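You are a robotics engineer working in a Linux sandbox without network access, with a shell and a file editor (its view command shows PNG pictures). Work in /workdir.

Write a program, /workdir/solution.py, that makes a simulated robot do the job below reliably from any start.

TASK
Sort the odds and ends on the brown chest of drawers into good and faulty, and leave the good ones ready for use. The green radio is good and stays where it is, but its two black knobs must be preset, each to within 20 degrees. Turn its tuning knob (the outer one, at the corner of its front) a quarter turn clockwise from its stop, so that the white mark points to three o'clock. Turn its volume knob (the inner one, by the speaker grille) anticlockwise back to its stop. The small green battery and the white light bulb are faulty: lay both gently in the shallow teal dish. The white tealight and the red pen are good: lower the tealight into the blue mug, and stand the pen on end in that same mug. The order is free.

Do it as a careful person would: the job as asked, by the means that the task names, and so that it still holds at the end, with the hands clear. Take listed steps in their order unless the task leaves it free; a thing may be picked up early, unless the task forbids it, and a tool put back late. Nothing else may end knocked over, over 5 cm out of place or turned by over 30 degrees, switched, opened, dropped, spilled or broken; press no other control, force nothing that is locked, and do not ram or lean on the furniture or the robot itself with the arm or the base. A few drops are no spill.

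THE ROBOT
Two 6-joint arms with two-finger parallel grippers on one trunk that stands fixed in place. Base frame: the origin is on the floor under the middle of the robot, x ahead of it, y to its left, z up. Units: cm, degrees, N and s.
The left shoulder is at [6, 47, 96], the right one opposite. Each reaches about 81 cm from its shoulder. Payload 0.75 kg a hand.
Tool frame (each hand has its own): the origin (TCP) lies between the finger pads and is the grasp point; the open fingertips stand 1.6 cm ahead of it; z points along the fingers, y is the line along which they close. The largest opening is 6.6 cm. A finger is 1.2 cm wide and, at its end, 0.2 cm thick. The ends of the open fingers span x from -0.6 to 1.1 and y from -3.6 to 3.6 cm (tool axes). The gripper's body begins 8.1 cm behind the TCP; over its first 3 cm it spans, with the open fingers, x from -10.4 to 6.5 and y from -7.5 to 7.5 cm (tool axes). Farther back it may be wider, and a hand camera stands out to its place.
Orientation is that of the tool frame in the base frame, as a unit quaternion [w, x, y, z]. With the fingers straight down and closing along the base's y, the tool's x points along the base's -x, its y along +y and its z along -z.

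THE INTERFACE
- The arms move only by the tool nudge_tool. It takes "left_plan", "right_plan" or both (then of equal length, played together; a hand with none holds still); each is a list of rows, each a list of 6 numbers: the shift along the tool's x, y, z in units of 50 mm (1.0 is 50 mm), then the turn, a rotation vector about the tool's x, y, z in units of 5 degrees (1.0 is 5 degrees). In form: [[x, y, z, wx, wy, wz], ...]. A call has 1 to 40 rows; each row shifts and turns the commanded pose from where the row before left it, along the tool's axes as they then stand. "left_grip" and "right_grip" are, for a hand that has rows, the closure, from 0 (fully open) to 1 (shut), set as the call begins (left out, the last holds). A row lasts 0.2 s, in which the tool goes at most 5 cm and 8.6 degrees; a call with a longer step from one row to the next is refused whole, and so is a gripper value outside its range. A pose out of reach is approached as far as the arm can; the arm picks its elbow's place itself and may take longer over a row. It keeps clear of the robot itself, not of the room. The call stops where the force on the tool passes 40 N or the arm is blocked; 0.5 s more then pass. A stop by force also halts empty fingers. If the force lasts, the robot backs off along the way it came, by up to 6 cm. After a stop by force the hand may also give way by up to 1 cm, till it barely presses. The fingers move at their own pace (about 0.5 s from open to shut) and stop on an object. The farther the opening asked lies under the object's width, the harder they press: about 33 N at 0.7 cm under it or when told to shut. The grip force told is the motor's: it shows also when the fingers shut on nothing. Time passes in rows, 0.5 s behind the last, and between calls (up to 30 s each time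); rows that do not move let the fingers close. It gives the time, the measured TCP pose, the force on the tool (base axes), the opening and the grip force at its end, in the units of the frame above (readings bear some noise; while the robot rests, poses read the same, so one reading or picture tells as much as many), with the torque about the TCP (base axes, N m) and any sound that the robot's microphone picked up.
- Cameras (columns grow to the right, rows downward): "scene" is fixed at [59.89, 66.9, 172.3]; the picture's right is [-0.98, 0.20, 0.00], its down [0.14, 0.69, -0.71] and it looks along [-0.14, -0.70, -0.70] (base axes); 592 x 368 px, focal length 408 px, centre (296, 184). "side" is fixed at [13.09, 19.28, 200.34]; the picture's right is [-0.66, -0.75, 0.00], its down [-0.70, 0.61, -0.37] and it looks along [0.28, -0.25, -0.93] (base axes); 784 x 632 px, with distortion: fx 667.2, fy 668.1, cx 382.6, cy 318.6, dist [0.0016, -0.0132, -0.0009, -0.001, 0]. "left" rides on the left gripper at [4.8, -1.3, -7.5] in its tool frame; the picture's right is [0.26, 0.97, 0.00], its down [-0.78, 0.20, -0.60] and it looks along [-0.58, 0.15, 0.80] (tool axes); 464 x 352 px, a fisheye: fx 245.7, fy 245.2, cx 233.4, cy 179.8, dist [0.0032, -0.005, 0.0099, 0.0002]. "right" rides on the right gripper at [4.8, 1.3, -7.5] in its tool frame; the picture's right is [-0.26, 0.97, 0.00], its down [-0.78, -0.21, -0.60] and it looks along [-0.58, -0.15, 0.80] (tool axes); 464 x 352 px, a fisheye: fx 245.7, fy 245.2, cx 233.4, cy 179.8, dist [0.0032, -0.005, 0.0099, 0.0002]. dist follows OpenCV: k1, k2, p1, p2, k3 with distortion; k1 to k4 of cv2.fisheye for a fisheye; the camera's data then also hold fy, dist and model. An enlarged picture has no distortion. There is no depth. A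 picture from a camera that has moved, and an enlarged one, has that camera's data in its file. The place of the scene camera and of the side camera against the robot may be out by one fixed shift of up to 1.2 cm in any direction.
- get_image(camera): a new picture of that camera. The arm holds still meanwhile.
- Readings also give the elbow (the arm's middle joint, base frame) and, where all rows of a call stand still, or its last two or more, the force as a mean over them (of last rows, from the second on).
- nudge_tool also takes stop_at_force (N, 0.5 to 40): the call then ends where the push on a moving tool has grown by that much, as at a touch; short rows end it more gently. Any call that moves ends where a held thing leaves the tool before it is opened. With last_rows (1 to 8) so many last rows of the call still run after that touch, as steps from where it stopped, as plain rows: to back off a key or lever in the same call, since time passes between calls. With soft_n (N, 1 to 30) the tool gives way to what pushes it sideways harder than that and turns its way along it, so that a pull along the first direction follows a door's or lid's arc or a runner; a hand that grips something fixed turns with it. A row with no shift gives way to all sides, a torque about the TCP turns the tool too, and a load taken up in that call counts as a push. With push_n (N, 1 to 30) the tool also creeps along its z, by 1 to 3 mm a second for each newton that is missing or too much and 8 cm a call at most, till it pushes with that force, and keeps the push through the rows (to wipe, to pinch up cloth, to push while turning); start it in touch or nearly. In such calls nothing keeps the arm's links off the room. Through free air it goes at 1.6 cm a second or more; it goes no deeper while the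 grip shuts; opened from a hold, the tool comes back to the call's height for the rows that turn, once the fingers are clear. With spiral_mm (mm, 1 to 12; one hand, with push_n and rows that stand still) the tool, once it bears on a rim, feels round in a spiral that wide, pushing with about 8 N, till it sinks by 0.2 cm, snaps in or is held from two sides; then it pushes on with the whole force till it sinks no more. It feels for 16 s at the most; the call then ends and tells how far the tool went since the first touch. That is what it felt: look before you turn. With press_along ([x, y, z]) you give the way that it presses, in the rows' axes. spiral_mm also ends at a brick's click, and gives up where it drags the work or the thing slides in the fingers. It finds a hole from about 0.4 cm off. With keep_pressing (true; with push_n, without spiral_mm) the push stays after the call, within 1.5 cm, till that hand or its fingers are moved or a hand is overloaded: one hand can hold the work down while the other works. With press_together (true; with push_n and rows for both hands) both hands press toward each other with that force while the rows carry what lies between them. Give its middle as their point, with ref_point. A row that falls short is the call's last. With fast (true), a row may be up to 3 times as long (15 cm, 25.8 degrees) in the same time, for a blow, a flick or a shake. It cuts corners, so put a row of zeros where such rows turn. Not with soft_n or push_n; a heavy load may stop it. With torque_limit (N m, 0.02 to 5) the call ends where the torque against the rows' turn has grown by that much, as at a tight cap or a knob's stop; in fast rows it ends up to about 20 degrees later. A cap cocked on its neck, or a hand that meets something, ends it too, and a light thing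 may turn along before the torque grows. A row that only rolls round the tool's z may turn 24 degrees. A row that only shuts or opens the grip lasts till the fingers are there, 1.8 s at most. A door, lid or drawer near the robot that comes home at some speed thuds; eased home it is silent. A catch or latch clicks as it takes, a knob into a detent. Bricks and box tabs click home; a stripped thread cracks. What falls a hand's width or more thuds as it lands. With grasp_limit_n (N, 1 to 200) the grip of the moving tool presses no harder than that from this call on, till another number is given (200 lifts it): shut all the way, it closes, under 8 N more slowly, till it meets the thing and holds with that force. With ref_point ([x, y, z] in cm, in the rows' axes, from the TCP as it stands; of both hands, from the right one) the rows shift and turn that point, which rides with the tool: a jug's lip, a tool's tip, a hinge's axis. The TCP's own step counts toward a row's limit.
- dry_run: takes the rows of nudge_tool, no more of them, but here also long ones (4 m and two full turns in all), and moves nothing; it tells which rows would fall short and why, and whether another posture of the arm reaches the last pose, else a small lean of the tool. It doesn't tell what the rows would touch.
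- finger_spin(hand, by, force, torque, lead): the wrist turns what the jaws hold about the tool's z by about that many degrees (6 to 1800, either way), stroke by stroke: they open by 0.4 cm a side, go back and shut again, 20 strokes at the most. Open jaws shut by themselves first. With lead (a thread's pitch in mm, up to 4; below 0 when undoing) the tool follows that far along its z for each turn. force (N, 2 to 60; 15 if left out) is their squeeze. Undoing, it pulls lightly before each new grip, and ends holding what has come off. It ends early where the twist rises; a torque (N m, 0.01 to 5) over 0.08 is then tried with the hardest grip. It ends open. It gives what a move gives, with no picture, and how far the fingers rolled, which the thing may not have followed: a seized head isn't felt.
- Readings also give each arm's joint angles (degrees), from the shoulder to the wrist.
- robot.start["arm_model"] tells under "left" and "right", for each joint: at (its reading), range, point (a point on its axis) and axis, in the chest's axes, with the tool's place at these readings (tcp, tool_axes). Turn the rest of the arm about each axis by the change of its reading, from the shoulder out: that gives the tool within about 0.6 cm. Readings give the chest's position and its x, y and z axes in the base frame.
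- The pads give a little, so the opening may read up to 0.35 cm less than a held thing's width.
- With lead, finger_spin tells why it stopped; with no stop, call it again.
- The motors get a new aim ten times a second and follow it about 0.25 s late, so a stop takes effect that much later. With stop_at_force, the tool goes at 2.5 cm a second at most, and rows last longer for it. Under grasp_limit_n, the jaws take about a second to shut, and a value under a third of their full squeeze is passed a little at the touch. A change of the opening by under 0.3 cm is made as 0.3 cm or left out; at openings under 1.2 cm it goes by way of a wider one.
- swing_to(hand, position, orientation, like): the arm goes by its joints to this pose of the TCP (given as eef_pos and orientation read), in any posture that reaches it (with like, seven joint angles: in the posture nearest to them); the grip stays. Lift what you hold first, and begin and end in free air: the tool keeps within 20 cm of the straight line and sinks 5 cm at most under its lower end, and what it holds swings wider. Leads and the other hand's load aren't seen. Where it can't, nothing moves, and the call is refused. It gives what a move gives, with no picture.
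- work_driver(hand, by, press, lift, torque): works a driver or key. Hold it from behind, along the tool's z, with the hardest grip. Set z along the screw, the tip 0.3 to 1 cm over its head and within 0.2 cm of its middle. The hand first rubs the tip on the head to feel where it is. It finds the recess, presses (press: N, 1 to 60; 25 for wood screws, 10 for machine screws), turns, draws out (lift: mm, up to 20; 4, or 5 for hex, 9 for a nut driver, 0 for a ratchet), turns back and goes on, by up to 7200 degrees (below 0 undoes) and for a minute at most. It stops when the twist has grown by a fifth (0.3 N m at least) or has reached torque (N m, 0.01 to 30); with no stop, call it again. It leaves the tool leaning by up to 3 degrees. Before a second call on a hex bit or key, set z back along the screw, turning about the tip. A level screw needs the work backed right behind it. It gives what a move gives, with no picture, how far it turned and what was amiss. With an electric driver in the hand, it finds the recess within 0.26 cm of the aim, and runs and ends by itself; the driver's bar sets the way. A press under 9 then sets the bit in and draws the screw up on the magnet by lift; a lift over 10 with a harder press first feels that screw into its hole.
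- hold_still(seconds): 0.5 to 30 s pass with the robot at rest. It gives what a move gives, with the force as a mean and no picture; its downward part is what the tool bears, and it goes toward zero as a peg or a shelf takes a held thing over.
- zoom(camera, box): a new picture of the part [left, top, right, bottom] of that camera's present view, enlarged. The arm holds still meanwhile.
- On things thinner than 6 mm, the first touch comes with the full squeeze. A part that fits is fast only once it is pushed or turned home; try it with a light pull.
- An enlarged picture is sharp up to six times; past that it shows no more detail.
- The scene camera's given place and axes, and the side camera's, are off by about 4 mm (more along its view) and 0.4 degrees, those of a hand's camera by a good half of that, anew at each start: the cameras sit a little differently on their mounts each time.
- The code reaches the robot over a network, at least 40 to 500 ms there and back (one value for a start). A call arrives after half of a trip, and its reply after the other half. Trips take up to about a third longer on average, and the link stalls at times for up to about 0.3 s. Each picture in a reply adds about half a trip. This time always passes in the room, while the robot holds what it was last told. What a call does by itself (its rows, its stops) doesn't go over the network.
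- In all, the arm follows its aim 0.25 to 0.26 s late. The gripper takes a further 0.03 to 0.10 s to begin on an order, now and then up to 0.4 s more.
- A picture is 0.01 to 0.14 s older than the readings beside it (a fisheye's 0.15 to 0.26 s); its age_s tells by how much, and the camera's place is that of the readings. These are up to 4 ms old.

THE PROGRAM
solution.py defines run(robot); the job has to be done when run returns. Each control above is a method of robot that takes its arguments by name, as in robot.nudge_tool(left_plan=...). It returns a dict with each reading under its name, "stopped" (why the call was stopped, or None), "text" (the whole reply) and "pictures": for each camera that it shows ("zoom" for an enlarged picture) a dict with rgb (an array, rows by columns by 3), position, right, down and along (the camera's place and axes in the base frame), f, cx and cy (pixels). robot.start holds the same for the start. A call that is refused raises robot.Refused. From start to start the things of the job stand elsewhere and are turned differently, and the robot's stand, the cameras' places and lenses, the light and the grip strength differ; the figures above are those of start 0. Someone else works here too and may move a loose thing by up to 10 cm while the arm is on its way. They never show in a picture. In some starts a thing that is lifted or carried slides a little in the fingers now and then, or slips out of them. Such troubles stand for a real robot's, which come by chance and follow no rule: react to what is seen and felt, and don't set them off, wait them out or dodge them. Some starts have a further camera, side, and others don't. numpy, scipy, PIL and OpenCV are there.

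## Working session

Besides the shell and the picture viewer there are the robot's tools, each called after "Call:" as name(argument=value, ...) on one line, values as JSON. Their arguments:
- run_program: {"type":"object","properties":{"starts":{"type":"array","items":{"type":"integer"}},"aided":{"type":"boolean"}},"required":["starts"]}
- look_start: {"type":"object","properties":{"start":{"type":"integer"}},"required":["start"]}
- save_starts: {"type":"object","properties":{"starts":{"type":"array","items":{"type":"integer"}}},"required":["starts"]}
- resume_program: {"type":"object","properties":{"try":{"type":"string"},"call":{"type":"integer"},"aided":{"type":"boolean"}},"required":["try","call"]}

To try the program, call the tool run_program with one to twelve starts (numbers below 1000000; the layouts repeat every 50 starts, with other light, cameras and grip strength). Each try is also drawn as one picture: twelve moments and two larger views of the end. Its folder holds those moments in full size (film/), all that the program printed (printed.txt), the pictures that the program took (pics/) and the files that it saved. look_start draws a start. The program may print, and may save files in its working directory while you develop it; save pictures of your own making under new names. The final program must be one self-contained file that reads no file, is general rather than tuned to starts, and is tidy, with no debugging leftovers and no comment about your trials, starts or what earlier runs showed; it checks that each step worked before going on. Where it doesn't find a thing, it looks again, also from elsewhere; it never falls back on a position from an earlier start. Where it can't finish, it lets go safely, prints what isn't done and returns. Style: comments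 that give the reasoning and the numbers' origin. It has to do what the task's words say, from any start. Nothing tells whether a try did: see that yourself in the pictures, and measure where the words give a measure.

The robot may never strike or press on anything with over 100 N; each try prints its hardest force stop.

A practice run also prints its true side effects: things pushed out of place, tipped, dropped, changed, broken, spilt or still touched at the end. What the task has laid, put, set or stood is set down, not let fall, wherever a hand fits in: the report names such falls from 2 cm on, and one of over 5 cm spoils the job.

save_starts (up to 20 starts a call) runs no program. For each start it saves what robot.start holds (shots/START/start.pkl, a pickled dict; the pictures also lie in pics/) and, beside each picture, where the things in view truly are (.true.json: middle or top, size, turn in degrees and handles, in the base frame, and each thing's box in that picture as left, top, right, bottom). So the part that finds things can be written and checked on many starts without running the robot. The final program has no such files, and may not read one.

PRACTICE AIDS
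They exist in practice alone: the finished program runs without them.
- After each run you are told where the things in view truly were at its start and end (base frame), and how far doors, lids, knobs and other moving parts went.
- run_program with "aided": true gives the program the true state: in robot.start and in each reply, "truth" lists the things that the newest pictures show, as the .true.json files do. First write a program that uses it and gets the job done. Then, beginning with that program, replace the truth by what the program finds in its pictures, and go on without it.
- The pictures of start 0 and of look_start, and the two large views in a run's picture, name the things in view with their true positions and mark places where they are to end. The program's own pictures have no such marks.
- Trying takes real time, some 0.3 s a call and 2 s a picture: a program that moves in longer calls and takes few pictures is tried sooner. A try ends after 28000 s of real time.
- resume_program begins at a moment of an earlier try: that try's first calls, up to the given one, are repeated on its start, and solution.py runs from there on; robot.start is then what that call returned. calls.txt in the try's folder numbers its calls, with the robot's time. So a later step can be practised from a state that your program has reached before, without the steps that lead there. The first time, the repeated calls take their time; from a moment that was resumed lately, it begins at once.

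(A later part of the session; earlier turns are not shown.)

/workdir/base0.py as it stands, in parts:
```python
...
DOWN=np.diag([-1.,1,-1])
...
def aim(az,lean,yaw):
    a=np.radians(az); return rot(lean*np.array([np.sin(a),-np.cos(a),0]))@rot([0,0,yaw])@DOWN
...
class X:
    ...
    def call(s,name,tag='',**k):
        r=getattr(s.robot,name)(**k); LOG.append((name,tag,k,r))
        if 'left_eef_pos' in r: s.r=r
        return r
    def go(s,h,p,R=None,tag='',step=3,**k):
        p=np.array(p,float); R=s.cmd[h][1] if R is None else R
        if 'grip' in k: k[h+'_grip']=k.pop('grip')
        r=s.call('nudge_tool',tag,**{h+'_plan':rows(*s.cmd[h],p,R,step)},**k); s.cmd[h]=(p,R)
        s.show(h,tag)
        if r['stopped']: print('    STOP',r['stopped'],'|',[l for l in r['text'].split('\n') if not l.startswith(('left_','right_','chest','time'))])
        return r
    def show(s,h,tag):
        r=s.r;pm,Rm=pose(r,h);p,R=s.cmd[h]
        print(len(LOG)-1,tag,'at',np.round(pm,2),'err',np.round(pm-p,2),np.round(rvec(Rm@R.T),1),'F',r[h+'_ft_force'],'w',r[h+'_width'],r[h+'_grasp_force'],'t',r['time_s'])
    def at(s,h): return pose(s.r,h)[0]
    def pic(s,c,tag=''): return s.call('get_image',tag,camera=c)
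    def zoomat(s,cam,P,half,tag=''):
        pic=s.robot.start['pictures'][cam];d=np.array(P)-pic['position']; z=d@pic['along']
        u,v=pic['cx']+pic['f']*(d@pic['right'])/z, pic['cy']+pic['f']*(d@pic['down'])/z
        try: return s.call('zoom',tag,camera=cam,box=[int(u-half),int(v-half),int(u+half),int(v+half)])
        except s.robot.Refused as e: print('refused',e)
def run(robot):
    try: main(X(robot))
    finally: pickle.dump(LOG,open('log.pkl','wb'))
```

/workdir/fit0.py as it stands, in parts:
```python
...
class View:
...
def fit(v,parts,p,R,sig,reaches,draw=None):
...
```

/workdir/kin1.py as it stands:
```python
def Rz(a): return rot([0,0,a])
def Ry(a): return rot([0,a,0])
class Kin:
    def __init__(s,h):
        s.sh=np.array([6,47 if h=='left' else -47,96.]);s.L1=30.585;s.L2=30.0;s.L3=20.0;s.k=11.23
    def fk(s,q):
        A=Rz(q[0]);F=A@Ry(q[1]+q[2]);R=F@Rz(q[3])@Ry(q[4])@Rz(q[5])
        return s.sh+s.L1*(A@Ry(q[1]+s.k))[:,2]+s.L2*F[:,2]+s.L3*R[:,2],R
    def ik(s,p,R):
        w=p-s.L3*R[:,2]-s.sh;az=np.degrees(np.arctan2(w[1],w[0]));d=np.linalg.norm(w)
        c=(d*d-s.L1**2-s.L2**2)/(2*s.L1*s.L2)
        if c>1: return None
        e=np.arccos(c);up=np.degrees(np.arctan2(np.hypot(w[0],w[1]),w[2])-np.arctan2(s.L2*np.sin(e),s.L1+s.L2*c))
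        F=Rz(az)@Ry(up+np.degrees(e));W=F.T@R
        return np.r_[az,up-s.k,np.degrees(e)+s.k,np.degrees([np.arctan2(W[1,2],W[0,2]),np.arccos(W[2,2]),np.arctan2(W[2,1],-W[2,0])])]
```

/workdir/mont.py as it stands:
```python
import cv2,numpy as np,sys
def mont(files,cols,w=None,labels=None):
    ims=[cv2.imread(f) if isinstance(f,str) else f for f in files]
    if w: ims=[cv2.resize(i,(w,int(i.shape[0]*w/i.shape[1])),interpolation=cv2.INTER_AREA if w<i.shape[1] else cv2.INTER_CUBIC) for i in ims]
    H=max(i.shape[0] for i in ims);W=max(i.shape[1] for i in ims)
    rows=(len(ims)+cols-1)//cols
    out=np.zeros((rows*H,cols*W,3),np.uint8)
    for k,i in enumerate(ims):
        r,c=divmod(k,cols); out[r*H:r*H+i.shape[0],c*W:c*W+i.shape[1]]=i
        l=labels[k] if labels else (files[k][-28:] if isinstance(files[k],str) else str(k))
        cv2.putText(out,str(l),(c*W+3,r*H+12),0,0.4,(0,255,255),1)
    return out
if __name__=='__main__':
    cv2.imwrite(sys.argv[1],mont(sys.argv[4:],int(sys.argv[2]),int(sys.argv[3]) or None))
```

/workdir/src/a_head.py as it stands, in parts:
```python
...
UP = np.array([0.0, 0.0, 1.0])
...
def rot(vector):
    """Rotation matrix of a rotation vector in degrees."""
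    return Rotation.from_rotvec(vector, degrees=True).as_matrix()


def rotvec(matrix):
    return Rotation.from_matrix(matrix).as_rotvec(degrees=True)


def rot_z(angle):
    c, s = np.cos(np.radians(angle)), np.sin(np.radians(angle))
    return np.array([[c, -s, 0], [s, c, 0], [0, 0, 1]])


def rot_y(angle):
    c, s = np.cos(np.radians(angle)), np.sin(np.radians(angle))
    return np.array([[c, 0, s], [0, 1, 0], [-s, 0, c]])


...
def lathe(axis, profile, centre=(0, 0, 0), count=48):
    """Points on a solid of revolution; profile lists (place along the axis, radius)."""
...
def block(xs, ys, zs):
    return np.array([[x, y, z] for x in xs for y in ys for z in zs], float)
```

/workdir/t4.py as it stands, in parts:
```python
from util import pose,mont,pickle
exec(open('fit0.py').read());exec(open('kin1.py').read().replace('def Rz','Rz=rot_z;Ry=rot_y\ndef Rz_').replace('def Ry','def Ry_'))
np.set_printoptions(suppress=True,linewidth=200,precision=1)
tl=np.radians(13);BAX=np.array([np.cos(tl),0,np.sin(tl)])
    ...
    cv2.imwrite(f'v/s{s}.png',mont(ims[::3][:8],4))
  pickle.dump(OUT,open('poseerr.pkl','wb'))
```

View /workdir/v/s4.png

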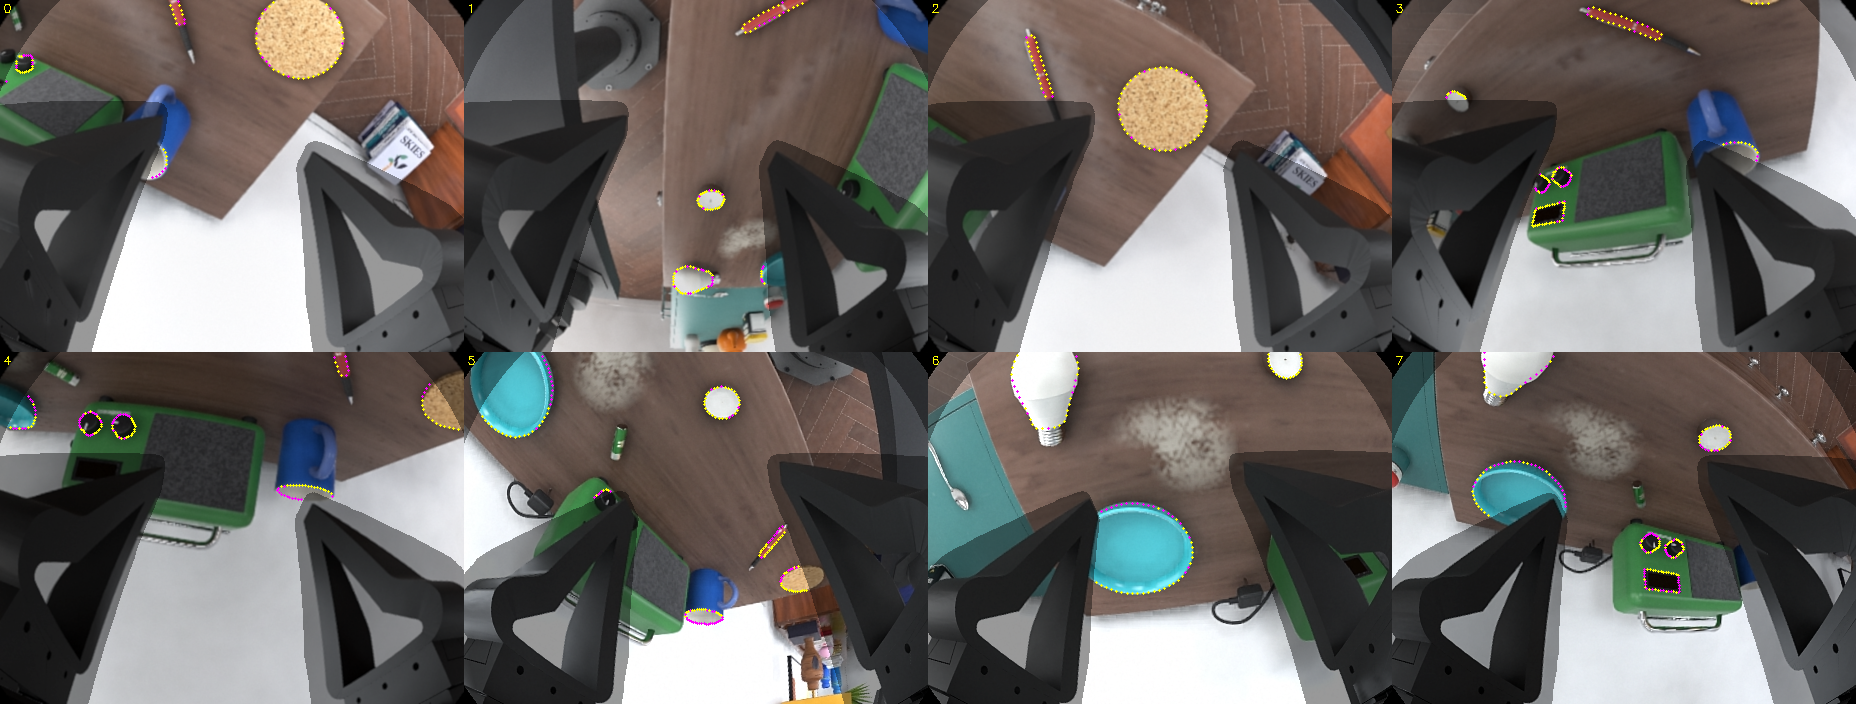

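```bash
cd /workdir; cat > t5.py <<'E'
import pickle
exec(open('fit0.py').read());exec(open('kin1.py').read().replace('def Rz','Rz=rot_z;Ry=rot_y\ndef Rz_').replace('def Ry','def Ry_'))
from scipy.optimize import least_squares
np.set_printoptions(suppress=True,linewidth=200,precision=1)
O=pickle.load(open('poseerr.pkl','rb'))
for mode in ('joint+tool','joint+base','all'):
 print(mode)
 for (s,h),E in O.items():
    k=Kin(h)
    def err(x):
        o=[]
        for p,R,q,dp,dr,H,g in E:
            a,B=k.fk(q+x[:6]);a=a+x[6:9]+B@x[9:12];B=B@rot(x[12:15])
            o.append(np.r_[a-p-dp,rotvec(B@R.T)-dr])
        return np.array(o)
    Ws=[np.linalg.cholesky(np.linalg.inv(np.linalg.inv(e[5])+np.diag([.1]*3+[.3]*3)**2)).T for e in E]
    sig=np.r_[[1,2,2,4,4,4],[2 if mode!='joint+tool' else .01]*3,[2 if mode!='joint+base' else .15]*3,[.25]*3]
    f=lambda x:np.r_[np.concatenate([w@e for w,e in zip(Ws,err(x))]),x/sig]
    r=least_squares(f,np.zeros(15),loss='soft_l1');x=r.x;e=err(x)
    print(s,h,'dq',x[:6],'base',x[6:9],'tool',x[9:12],'cost %.0f'%r.cost,'res',np.round(np.median(abs(e),0)*1.48,2).tolist())
E
python3 t5.py
```

```text
joint+tool
1 left dq [ 0.1 -0.8  0.9 -0.3 -0.9  2.3] base [-0.  0. -0.] tool [0.2 0.1 0.4] cost 55 res [0.19, 0.31, 0.27, 0.31, 0.87, 0.8]
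1 right dq [ 0.3 -1.3  1.5  1.5 -3.3 -1. ] base [-0. -0. -0.] tool [-0.1 -0.2  0.2] cost 30 res [0.16, 0.26, 0.21, 0.53, 0.21, 0.76]
4 left dq [-0.2  0.5 -0.5  0.6  0.1  0.4] base [-0. -0.  0.] tool [ 0.3 -0.1 -0.2] cost 18 res [0.22, 0.14, 0.25, 0.41, 0.25, 0.34]
4 right dq [ 0.1 -0.7  1.1  1.2 -1.6  0.5] base [-0. -0. -0.] tool [ 0.1 -0.3 -0. ] cost 27 res [0.12, 0.24, 0.2, 0.16, 0.35, 0.36]
7 left dq [-0.9  1.1 -0.5  3.  -0.1 -2.4] base [ 0. -0.  0.] tool [-0.3  0.2 -0.2] cost 56 res [0.39, 0.32, 0.11, 0.57, 1.56, 0.62]
7 right dq [ 1.6  1.4 -0.5 -6.  -0.2 -2.2] base [ 0.  0. -0.] tool [ 0.1  0.3 -0.4] cost 65 res [0.24, 0.49, 0.2, 0.35, 1.02, 0.65]
joint+base
1 left dq [ 0.3 -0.9  0.3 -0.2 -0.3  2.7] base [-0.1 -0.2 -0.8] tool [0.1 0.  0. ] cost 52 res [0.24, 0.25, 0.29, 0.24, 0.72, 0.8]
1 right dq [ 0.3 -0.9 -0.1  1.5 -2.4 -1.2] base [-0.3 -0.3 -0.9] tool [-0.2 -0.1 -0. ] cost 20 res [0.15, 0.2, 0.24, 0.52, 0.46, 0.61]
4 left dq [ 0.1  0.6 -0.3  0.6 -0.2  0.6] base [-0.4 -0.2  0.3] tool [ 0.3 -0.1 -0. ] cost 16 res [0.11, 0.13, 0.23, 0.42, 0.29, 0.28]
4 right dq [-0.3  0.1 -0.3  1.2 -1.2  0. ] base [-0.5 -0.3 -0.3] tool [ 0.  -0.2 -0. ] cost 22 res [0.09, 0.19, 0.12, 0.13, 0.25, 0.4]
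7 left dq [-1.3  0.6  0.3  3.  -0.2 -2.8] base [0.5 0.1 0.1] tool [-0.2  0.1 -0.1] cost 55 res [0.39, 0.28, 0.16, 0.61, 1.8, 0.63]
7 right dq [ 1.4 -0.7  1.5 -6.1 -0.  -2.3] base [ 0.6  1.2 -0.9] tool [ 0.2  0.1 -0.8] cost 53 res [0.3, 0.26, 0.12, 0.39, 1.02, 0.63]
all
1 left dq [ 0.3 -0.8  0.2 -0.2 -0.3  2.7] base [-0.2 -0.1 -0.7] tool [0.1 0.  0.1] cost 52 res [0.24, 0.24, 0.3, 0.25, 0.72, 0.79]
1 right dq [ 0.2 -0.9 -0.   1.5 -2.4 -1.3] base [-0.3 -0.3 -1.1] tool [-0.2 -0.1 -0.1] cost 19 res [0.15, 0.24, 0.24, 0.51, 0.44, 0.62]
4 left dq [ 0.1  0.6 -0.3  0.6 -0.2  0.6] base [-0.3 -0.2  0.3] tool [ 0.3 -0.1 -0. ] cost 15 res [0.11, 0.13, 0.22, 0.41, 0.31, 0.29]
4 right dq [-0.3 -0.  -0.2  1.2 -1.2  0. ] base [-0.6 -0.2 -0.4] tool [-0.  -0.3 -0.1] cost 21 res [0.11, 0.21, 0.12, 0.12, 0.24, 0.41]
7 left dq [-1.2  0.5  0.2  3.  -0.  -2.7] base [ 0.6 -0.  -0.2] tool [-0.2  0.1 -0.3] cost 54 res [0.41, 0.24, 0.17, 0.6, 1.79, 0.61]
7 right dq [ 1.4 -0.7  1.  -6.2  0.6 -2.5] base [ 0.8  1.3 -1.6] tool [ 0.2  0.2 -1.2] cost 47 res [0.29, 0.21, 0.14, 0.31, 0.81, 0.84]
```

```bash
cd /workdir; sed -i "s/^def run(robot):/import sys\ndef run(robot):\n    sys.stdout=open('debug.txt','w')/; s/    finally: pickle.dump(LOG,open('log.pkl','wb'))/    finally: pickle.dump(LOG,open('log.pkl','wb')); sys.stdout.flush(); sys.stdout=sys.__stdout__/" base0.py; cat > e2.py <<'E'
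def main(x):
    h='left'
    def tr(n,key='centre'):
        r=x.pic('side'); x.pic(h)
        return np.array([t[key] for t in r['truth'] if t['name']==n and key in t][0])
    def to(P,R,tag,n=2):
        x.go(h,P,R,tag)
        for i in range(n):
            e=P-x.at(h)
            if np.linalg.norm(e)>.15: x.go(h,x.cmd[h][0]+e,R,'fix')
    x.go('right',[28,-47,114],DOWN)
    T=np.array(x.truth['tealight']['centre'])
    R=aim(-60,25,-60)
    x.go(h,T+[-3,5,15],R,'over')
    x.go(h,T+[0,0,5],R,'low')
    T=tr('tealight')
    x.go(h,T+[0,0,4],R,'low')
    T=tr('tealight')
    to(T+[0,0,-.1]-1.3*R[:,2],R,'at');x.pic(h)
    x.go(h,x.cmd[h][0],R,'grip',grip=1,grasp_limit_n=20); x.pic(h)
    x.go(h,T+[-3,4,15],R,'lift'); x.pic(h)
    R=aim(-26,18,-26)
    x.go(h,[48,26,103],R,'near mug')
    M=tr('mug','top')
    x.go(h,np.r_[M[:2],99]-1.3*R[:,2],R,'over mug'); x.pic(h); x.zoomat('scene',[M[0],M[1],97],45)
    for i in range(10):
        x.go(h,x.cmd[h][0]+[0,0,-.5],R,'step')
        if i%3==0:x.pic(h)
    x.pic(h); x.zoomat('scene',[M[0],M[1],97],45)
    x.go(h,x.cmd[h][0],R,'open',grip=0.36); x.pic(h);print(x.r['text'])
    x.go(h,x.cmd[h][0]+[-2,1,10],R,'up'); x.pic(h)
    x.go(h,[40,35,112],R,'away'); x.zoomat('side',[M[0],M[1],92],50)
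E
cat base0.py e2.py > solution.py
```

```text
(no output)
```

Call:
run_program(starts=[4], aided=true)

```text
start 4: the program crashed; ended at 19 s after 19 calls; force stops 0; side effects: tealight is still touched; picture: runs/005_start4/film.png
truly, at the start (base frame, cm): radio tuning knob middle [58.1, -7.9, 91.6], turned to 0.0 degrees (shut 0.0, open 270.0); radio volume knob middle [58.1, -3.2, 91.6], turned to 90.0 degrees (shut 0.0, open 270.0); aa battery middle [53.7, -12.2, 86.7], turned -144.0 degrees; teal dish middle [60.0, -28.6, 87.6], turned 104.0 degrees; light bulb middle [39.9, -32.5, 88.9], turned 163.0 degrees; tealight middle [39.6, -10.1, 86.8], turned -148.0 degrees; mug middle [58.0, 20.9, 90.7], turned -176.0 degrees; pen middle [44.9, 16.9, 86.5], turned 41.0 degrees; coaster middle [41.0, 31.0, 86.3], turned 0.0 degrees; radio middle [63.2, 2.0, 95.6], turned -90.0 degrees
truly, at the end (base frame, cm): radio tuning knob middle [58.1, -7.9, 91.6], turned to 0.0 degrees (shut 0.0, open 270.0); radio volume knob middle [58.1, -3.2, 91.6], turned to 90.0 degrees (shut 0.0, open 270.0); aa battery middle [53.7, -12.2, 86.7], turned -144.0 degrees; teal dish middle [60.0, -28.6, 87.6], turned 104.0 degrees; light bulb middle [39.9, -32.5, 88.9], turned 163.0 degrees; tealight middle [48.7, 25.6, 100.9], turned -113.0 degrees; mug middle [58.0, 20.9, 90.7], turned -176.0 degrees; pen middle [44.9, 16.9, 86.5], turned 41.0 degrees; coaster middle [41.0, 31.0, 86.3], turned 0.0 degrees; radio middle [63.2, 2.0, 95.6], turned -90.0 degrees; teaspoon middle [45.0, -58.0, 80.7], turned 10.0 degrees; top chest drawer middle [47.9, -2.0, 73.2], slid to 0.0 (shut 0.0, open 33.3)
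truly, parts that move: radio tuning knob turns from 0 (shut) to 270 (open) degrees: 0 at the start, 0 to 0 on the way, 0 at the end; radio volume knob turns from 0 (shut) to 270 (open) degrees: 90 at the start, 90 to 90 on the way, 90 at the end; top chest drawer slides from 0 (shut) to 333 (open) mm: 0 at the start, 0 to 0 on the way, 0 at the end; second chest drawer slides from 0 (shut) to 333 (open) mm: 0 at the start, 0 to 0 on the way, 0 at the end
Traceback (most recent call last):
  File "solution.py", line 47, in run
    try: main(X(robot))
         ~~~~^^^^^^^^^^
  File "solution.py", line 72, in main
    M=tr('mug','top')
  File "solution.py", line 53, in tr
    return np.array([t[key] for t in r['truth'] if t['name']==n and key in t][0])
                    ~~~~~~~~~~~~~~~~~~~~~~~~~~~~~~~~~~~~~~~~~~~~~~~~~~~~~~~~~^^^
IndexError: list index out of range
```

```bash
cd /workdir; cat runs/005_start4/debug.txt | cut -c1-170; cat > e2b.py <<'E'
def main(x):
    h='left'
    R=aim(-26,18,-26)
    M=np.array([59.8,21,0]);
    x.call('swing_to',hand=h,position=[48,26,103],orientation=[float(a) for a in Rot.from_matrix(R).as_quat(scalar_first=True)]);x.cmd[h]=(np.array([48,26,103.]),R);x.show(h,'swing')
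    x.go(h,np.r_[M[:2],99]-1.3*R[:,2],R,'over mug'); x.pic(h); x.pic('scene')
    for i in range(10):
        x.go(h,x.cmd[h][0]+[0,0,-.5],R,'step')
        if i%3==0:x.pic(h)
    x.pic(h); x.pic('scene')
    x.go(h,x.cmd[h][0],R,'open',grip=0.36); x.pic(h);print(x.r['text'])
    x.go(h,x.cmd[h][0]+[-2,1,10],R,'up'); x.pic(h)
    x.go(h,[40,35,112],R,'away'); x.pic('side')
E
cat base0.py e2b.py > solution.py
```

```text
1  at [ 28.3  -47.01 113.83] err [ 0.3  -0.01 -0.17] [0.6 0.3 0.1] F [11.1, 0.3, 8.8] w 6.61 0.1 t 3.0
2 over at [ 36.51  -5.2  102.77] err [-0.09 -0.1   0.97] [-0.5 -0.4  0.1] F [1.4, -5.3, 6.8] w 6.61 0.2 t 5.7
3 low at [39.42 -9.92 92.07] err [-0.18  0.18  0.27] [-0.1 -0.2 -0.1] F [-18.0, 28.3, -5.0] w 6.61 0.1 t 7.1
6 low at [ 39.57 -10.16  91.58] err [-0.03 -0.06  0.78] [-0.6 -0.4 -0.1] F [1.0, -1.9, 5.1] w 6.61 0.1 t 8.4
9 at at [39.37 -9.79 87.94] err [ 0.04 -0.17  0.06] [-0.1 -0.  -0.1] F [12.4, -22.7, 8.4] w 6.58 0.0 t 9.8
10 fix at [39.36 -9.77 87.95] err [ 0.08 -0.31  0.13] [-0.4 -0.3 -0.1] F [15.6, -24.9, 8.1] w 6.58 0.1 t 10.7
11 fix at [39.35 -9.74 87.95] err [ 0.1  -0.43  0.21] [-0.8 -0.3  0.1] F [16.4, -29.0, 6.8] w 6.61 0.1 t 11.5
13 grip at [38.84 -9.86 87.9 ] err [-0.41 -0.55  0.16] [-0.6  0.3 -0. ] F [5.2, -13.2, 4.4] w 3.67 19.1 t 13.5
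15 lift at [36.75 -6.22 99.32] err [ 0.15 -0.12 -2.48] [ 1.9  1.2 -0.2] F [-0.9, 1.6, -9.2] w 3.67 19.1 t 15.3
17 near mug at [ 48.28  25.75 101.96] err [ 0.28 -0.25 -1.04] [-0.1  1.  -0. ] F [17.2, -9.5, 1.9] w 3.67 19.0 t 18.6
```

Call:
resume_program(try="runs/005_start4", call=17, aided=true)

```text
start 4: the program ran to its end; ended at 37 s after 26 calls; force stops 0; side effects: none; picture: runs/006_start4/film.png
truly, at the start (base frame, cm): radio tuning knob middle [58.1, -7.9, 91.6], turned to 0.0 degrees (shut 0.0, open 270.0); radio volume knob middle [58.1, -3.2, 91.6], turned to 90.0 degrees (shut 0.0, open 270.0); aa battery middle [53.7, -12.2, 86.7], turned -144.0 degrees; teal dish middle [60.0, -28.6, 87.6], turned 104.0 degrees; light bulb middle [39.9, -32.5, 88.9], turned 163.0 degrees; tealight middle [39.6, -10.1, 86.8], turned -148.0 degrees; mug middle [58.0, 20.9, 90.7], turned -176.0 degrees; pen middle [44.9, 16.9, 86.5], turned 41.0 degrees; coaster middle [41.0, 31.0, 86.3], turned 0.0 degrees; radio middle [63.2, 2.0, 95.6], turned -90.0 degrees
truly, at the end (base frame, cm): radio tuning knob middle [58.1, -7.9, 91.6], turned to 0.0 degrees (shut 0.0, open 270.0); radio volume knob middle [58.1, -3.2, 91.6], turned to 90.0 degrees (shut 0.0, open 270.0); aa battery middle [53.7, -12.2, 86.7], turned -144.0 degrees; teal dish middle [60.0, -28.6, 87.6], turned 104.0 degrees; light bulb middle [39.9, -32.5, 88.9], turned 163.0 degrees; tealight middle [60.0, 21.0, 87.5], turned -112.0 degrees; mug middle [58.0, 20.9, 90.7], turned -175.0 degrees; pen middle [44.9, 16.9, 86.5], turned 41.0 degrees; coaster middle [41.0, 31.0, 86.3], turned 0.0 degrees; teaspoon middle [45.0, -58.0, 80.7], turned 10.0 degrees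; radio middle [63.2, 2.0, 95.6], turned -90.0 degrees
truly, parts that move: radio tuning knob turns from 0 (shut) to 270 (open) degrees: 0 at the start, 0 to 0 on the way, 0 at the end; radio volume knob turns from 0 (shut) to 270 (open) degrees: 90 at the start, 90 to 90 on the way, 90 at the end; top chest drawer slides from 0 (shut) to 333 (open) mm: 0 at the start, 0 to 0 on the way, 0 at the end; second chest drawer slides from 0 (shut) to 333 (open) mm: 0 at the start, 0 to 0 on the way, 0 at the end
```

```bash
cd /workdir; cat runs/006_start4/debug.txt | cut -c1-170 | grep -v -e ^left -e ^right -e ^chest; cat runs/006_start4/printed.txt; python3 mont.py v/a.png 4 464 $(ls runs/005_start4/pics/*left.png | sed -n '4,6p') $(ls runs/006_start4/pics/*left.png | grep -v 000_)
```

```text
1 swing at [ 48.21  25.95 101.85] err [ 0.21 -0.05 -1.15] [0.3 1.3 0.1] F [8.6, -3.4, 1.8] w 3.67 19.1 t 19.4
2 over mug at [59.02 21.15 99.26] err [-0.42 -0.03 -0.98] [0.3 0.9 0. ] F [-24.6, 11.2, -8.2] w 3.67 19.2 t 21.1
5 step at [59.22 21.1  99.19] err [-0.22 -0.08 -0.55] [0.3 0.7 0.1] F [-5.2, 2.2, 3.9] w 3.67 19.0 t 22.3
7 step at [59.3  21.05 98.85] err [-0.14 -0.13 -0.39] [0.2 0.6 0. ] F [6.0, -2.8, 7.4] w 3.67 19.1 t 23.3
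8 step at [59.3  21.06 98.12] err [-0.14 -0.12 -0.62] [0.2 0.7 0. ] F [7.1, -3.9, 7.2] w 3.67 19.2 t 24.2
9 step at [59.29 21.09 97.52] err [-0.15 -0.09 -0.72] [0.3 0.8 0.1] F [8.4, -4.1, 6.5] w 3.67 18.7 t 25.0
11 step at [59.31 21.07 97.11] err [-0.13 -0.11 -0.63] [0.3 0.8 0.1] F [8.2, -4.7, 7.6] w 3.67 18.9 t 26.3
12 step at [59.4  21.05 96.83] err [-0.04 -0.13 -0.41] [0.2 0.6 0. ] F [5.6, -3.0, 7.1] w 3.67 19.6 t 27.1
13 step at [59.36 21.04 96.26] err [-0.08 -0.14 -0.48] [0.2 0.7 0. ] F [6.6, -2.7, 7.0] w 3.67 19.5 t 27.9
15 step at [59.35 21.07 95.62] err [-0.09 -0.11 -0.62] [0.3 0.7 0.1] F [7.5, -3.7, 6.2] w 3.67 18.8 t 29.0
16 step at [59.43 21.08 95.3 ] err [-0.01 -0.1  -0.44] [0.1 0.6 0.2] F [6.7, -3.4, 7.3] w 3.67 19.1 t 29.9
17 step at [59.61 21.15 95.06] err [ 0.17 -0.03 -0.18] [-0.   0.1  0.3] F [15.6, -6.9, 12.5] w 3.67 18.8 t 30.8
21 open at [59.68 21.16 95.26] err [ 0.24 -0.02  0.02] [-0.  -0.1  0.1] F [-5.2, 2.2, -1.1] w 4.12 0.1 t 32.9
time_s: 32.9
23 up at [ 57.76  22.1  101.87] err [ 0.32 -0.08 -3.37] [1.4 2.9 0.1] F [-1.7, 0.1, -8.8] w 4.26 0.0 t 34.5
25 away at [ 40.86  34.69 110.97] err [ 0.86 -0.31 -1.03] [0.4 1.3 0. ] F [13.4, -4.7, 6.1] w 4.26 0.0 t 37.0
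```

View /workdir/v/a.png

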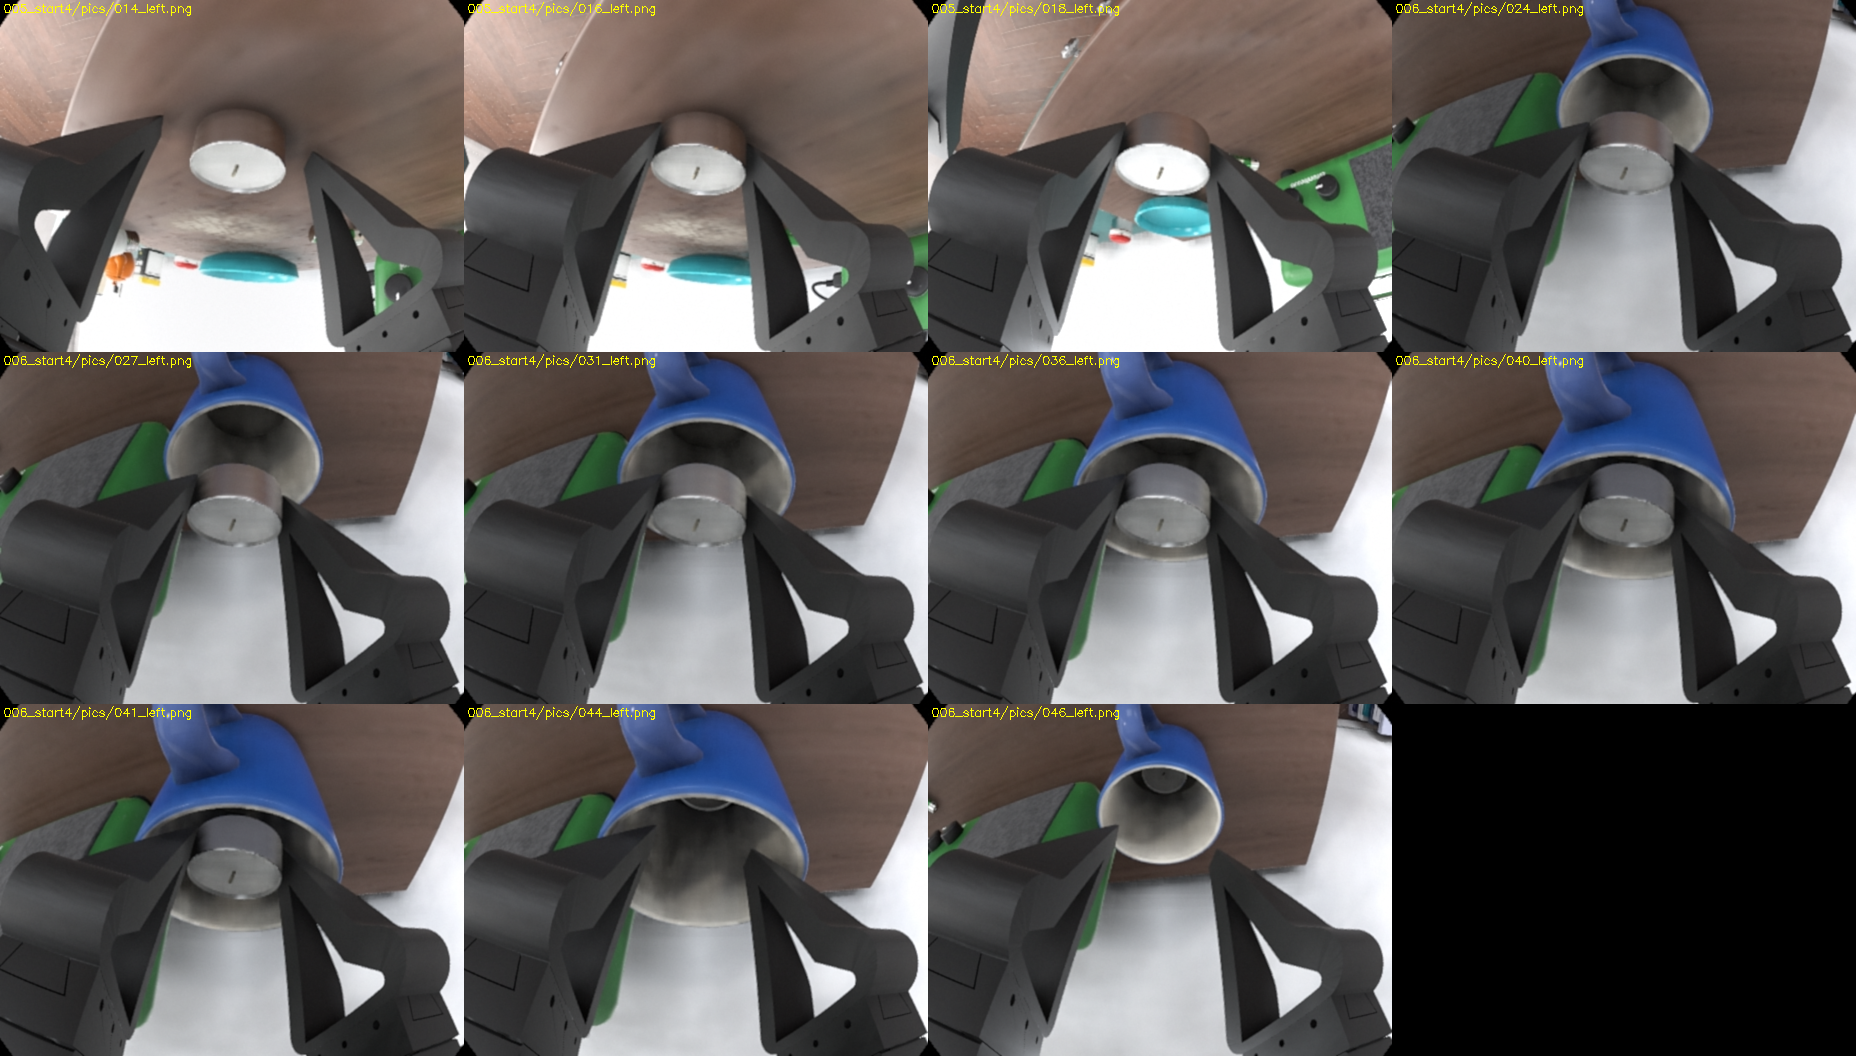

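```bash
cd /workdir; cat > src/b_things.py <<'E'

# ---------------------------------------------------------------- the things
# Shapes were measured in enlarged pictures. Each thing's origin lies on the
# chest's top under its middle, its x axis along its length.

TEALIGHT_R, TEALIGHT_H = 1.9, 1.5
BATTERY_R = 0.7
PEN_R, PEN_TIP, PEN_BUTTON = 0.5, 9.3, -4.9     # ends, from the red barrel's middle
GLOBE_R = 2.9                                   # the bulb's origin is under its globe
BULB_AXIS = rot_y(-13)[:, 0]                    # it rests on its cap, 13 degrees off level
MUG_R, MUG_BORE, MUG_H, MUG_FLOOR = 3.9, 3.45, 9.5, 0.7
DISH_R, DISH_H, DISH_FLOOR = 7.1, 3.1, 0.7
KNOB_R, KNOB_LENGTH = 1.27, 1.6
# The radio's origin is under the middle of its front; its x axis points into it.
KNOBS = {"tuning": np.array([0, -9.9, 5.6]), "volume": np.array([0, -5.2, 5.6])}


def rounded_block(xs, ys, zs, radius):
    ball = lathe(UP, [(radius * np.sin(a), radius * np.cos(a))
                      for a in np.linspace(-1.57, 1.57, 7)], count=12)
    inner = block(*[(low + radius, high - radius) for low, high in (xs, ys, zs)])
    return (inner[:, None] + ball).reshape(-1, 3)


RADIO_BODY = rounded_block((0, 8.6), (-12.0, 12.0), (2.0, 15.2), 1.4)
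RADIO_FRONT = [(lathe([-1, 0, 0], [(0, KNOB_R + 0.05), (KNOB_LENGTH, KNOB_R)], pivot), "black", 36)
               for pivot in KNOBS.values()]
RADIO_FRONT += [(block((-0.1,), (-10.75, -4.35), (9.8, 12.9)), "black", 40),    # display
                (block((-0.1,), (-1.9, 10.5), (3.3, 13.0)), "black", 60)]       # grille
GLOBE = [(GLOBE_R * np.sin(a), GLOBE_R * np.cos(a)) for a in np.linspace(-0.5, 1.5, 14)]
MUG_BODY = lathe(UP, [(0.1, 3.4), (0.7, MUG_R), (MUG_H - 0.2, MUG_R)])

# What a thing looks like: convex parts (points, the tone that tells the part
# from its surroundings, samples along its outline), then the height and the
# area (cm2) of its patch of colour.
LOOKS = {
    "radio": ([(RADIO_BODY, "green", 90)] + RADIO_FRONT, 9.0, 330),
    "mug": ([(MUG_BODY, "blue", 60), (lathe(UP, [(MUG_H, 3.72)]), "white", 60)], 4.5, 50),
    "dish": ([(lathe(UP, [(0.2, 5.3), (1.5, 6.5), (DISH_H - 0.2, DISH_R)]), "teal", 80)], 2.2, 160),
    "coaster": ([(lathe(UP, [(0, 5), (0.6, 5)]), "cork", 50)], 0.5, 80),
    "bulb": ([(lathe(BULB_AXIS, [(-5.1, 1.55)] + GLOBE, UP * GLOBE_R), "white", 60)], 2.6, 40),
    "tealight": ([(lathe(UP, [(TEALIGHT_H, TEALIGHT_R)]), "white", 40)], TEALIGHT_H, 11.3),
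    "battery": ([(lathe([1, 0, 0], [(-1.95, BATTERY_R), (1.95, BATTERY_R)], UP * BATTERY_R),
                  "green", 36)], BATTERY_R, 5.5),
    "pen": ([(lathe([1, 0, 0], [(-4.1, 0.35), (-3.6, PEN_R), (4.1, PEN_R)], UP * PEN_R),
              "red", 60)], PEN_R, 8.0),
}

E
cat > t6.py <<'E'
from util import pose,mont,pickle
exec(open('fit0.py').read());exec(open('src/b_things.py').read())
np.set_printoptions(suppress=True,linewidth=200,precision=2)
L=pickle.load(open('runs/002_start0/log.pkl','rb'));L3=pickle.load(open('runs/003_start0/log.pkl','rb'))
Z=lambda i:L[i][3]['pictures']['zoom']
L4=pickle.load(open('runs/004_start7/log.pkl','rb'));P4=[l[3]['pictures']['right'] for l in L4 if l[0]=='get_image' and l[2]['camera']=='right']
ims=[]
def go(pic,n,p,yaw,sig,reach,k=1,crop=True):
    v=View(pic);a,R,r=fit(v,LOOKS[n][0],np.array(p,float),rot_z(yaw),sig,reach)
    print(n,a-p,rotvec(R@rot_z(-yaw)),r['good'].sum(),r['vis'].sum())
    im=show(v,r,k)
    u=r['uv'][r['vis']]*k;lo=np.maximum(u.min(0)-25,0).astype(int);hi=(u.max(0)+25).astype(int)
    im=im[lo[1]:hi[1],lo[0]:hi[0]];s=460/max(im.shape);ims.append(cv2.resize(im,None,fx=s,fy=s,interpolation=cv2.INTER_CUBIC))
S=[2,2,1,.5,.5,5];W=[50,40,25,15,8,5,4]
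go(L3[-1][3]['pictures']['zoom'],'mug',[58,22.8,86],0,S,W)
go(Z(11),'bulb',[40,-42.4,86],-11,S,W)
go(Z(12),'bulb',[40,-42.4,86],-11,S,W)
go(Z(13),'pen',[43.05,10,86],121,S,[20,15,8,4,3])
go(Z(16),'dish',[59.8,-36.8,86],0,S,[20,15,8,4,3],3)
go(Z(16),'radio',[58.9,-3,86],0,S,[20,15,8,4,3],2)
go(Z(26),'radio',[58.9,-3,86],0,[1,1,1,3,3,3],[20,15,8,4,3],2)
go(P4[2],'radio',[53.9,7,86],0,[2,2,2,8,8,8],[40,30,20,15,8,4,3],3)
cv2.imwrite('v/a.png',mont(ims,4))
E
python3 t6.py
```

```text
mug [-1.71 -0.43  2.18] [ 0.42 -0.74  2.64] 68 120
bulb [-0.92 -0.16  0.51] [0.01 0.05 0.5 ] 28 60
bulb [-0.29  0.34  0.17] [ 0.   -0.01 -1.46] 43 60
pen [-0.48  0.35  0.15] [-0.01  0.   -0.46] 32 60
dish [-0.11  0.35  0.13] [-0.03  0.01 -0.01] 21 65
radio [-0.32 -0.21 -0.31] [-0.03  0.2  -0.17] 104 262
radio [0.5  0.32 0.32] [ 0.48 -2.26 -1.65] 56 157
radio [-2.68 -0.11  1.27] [ 4.65  8.93 -4.81] 121 262
```

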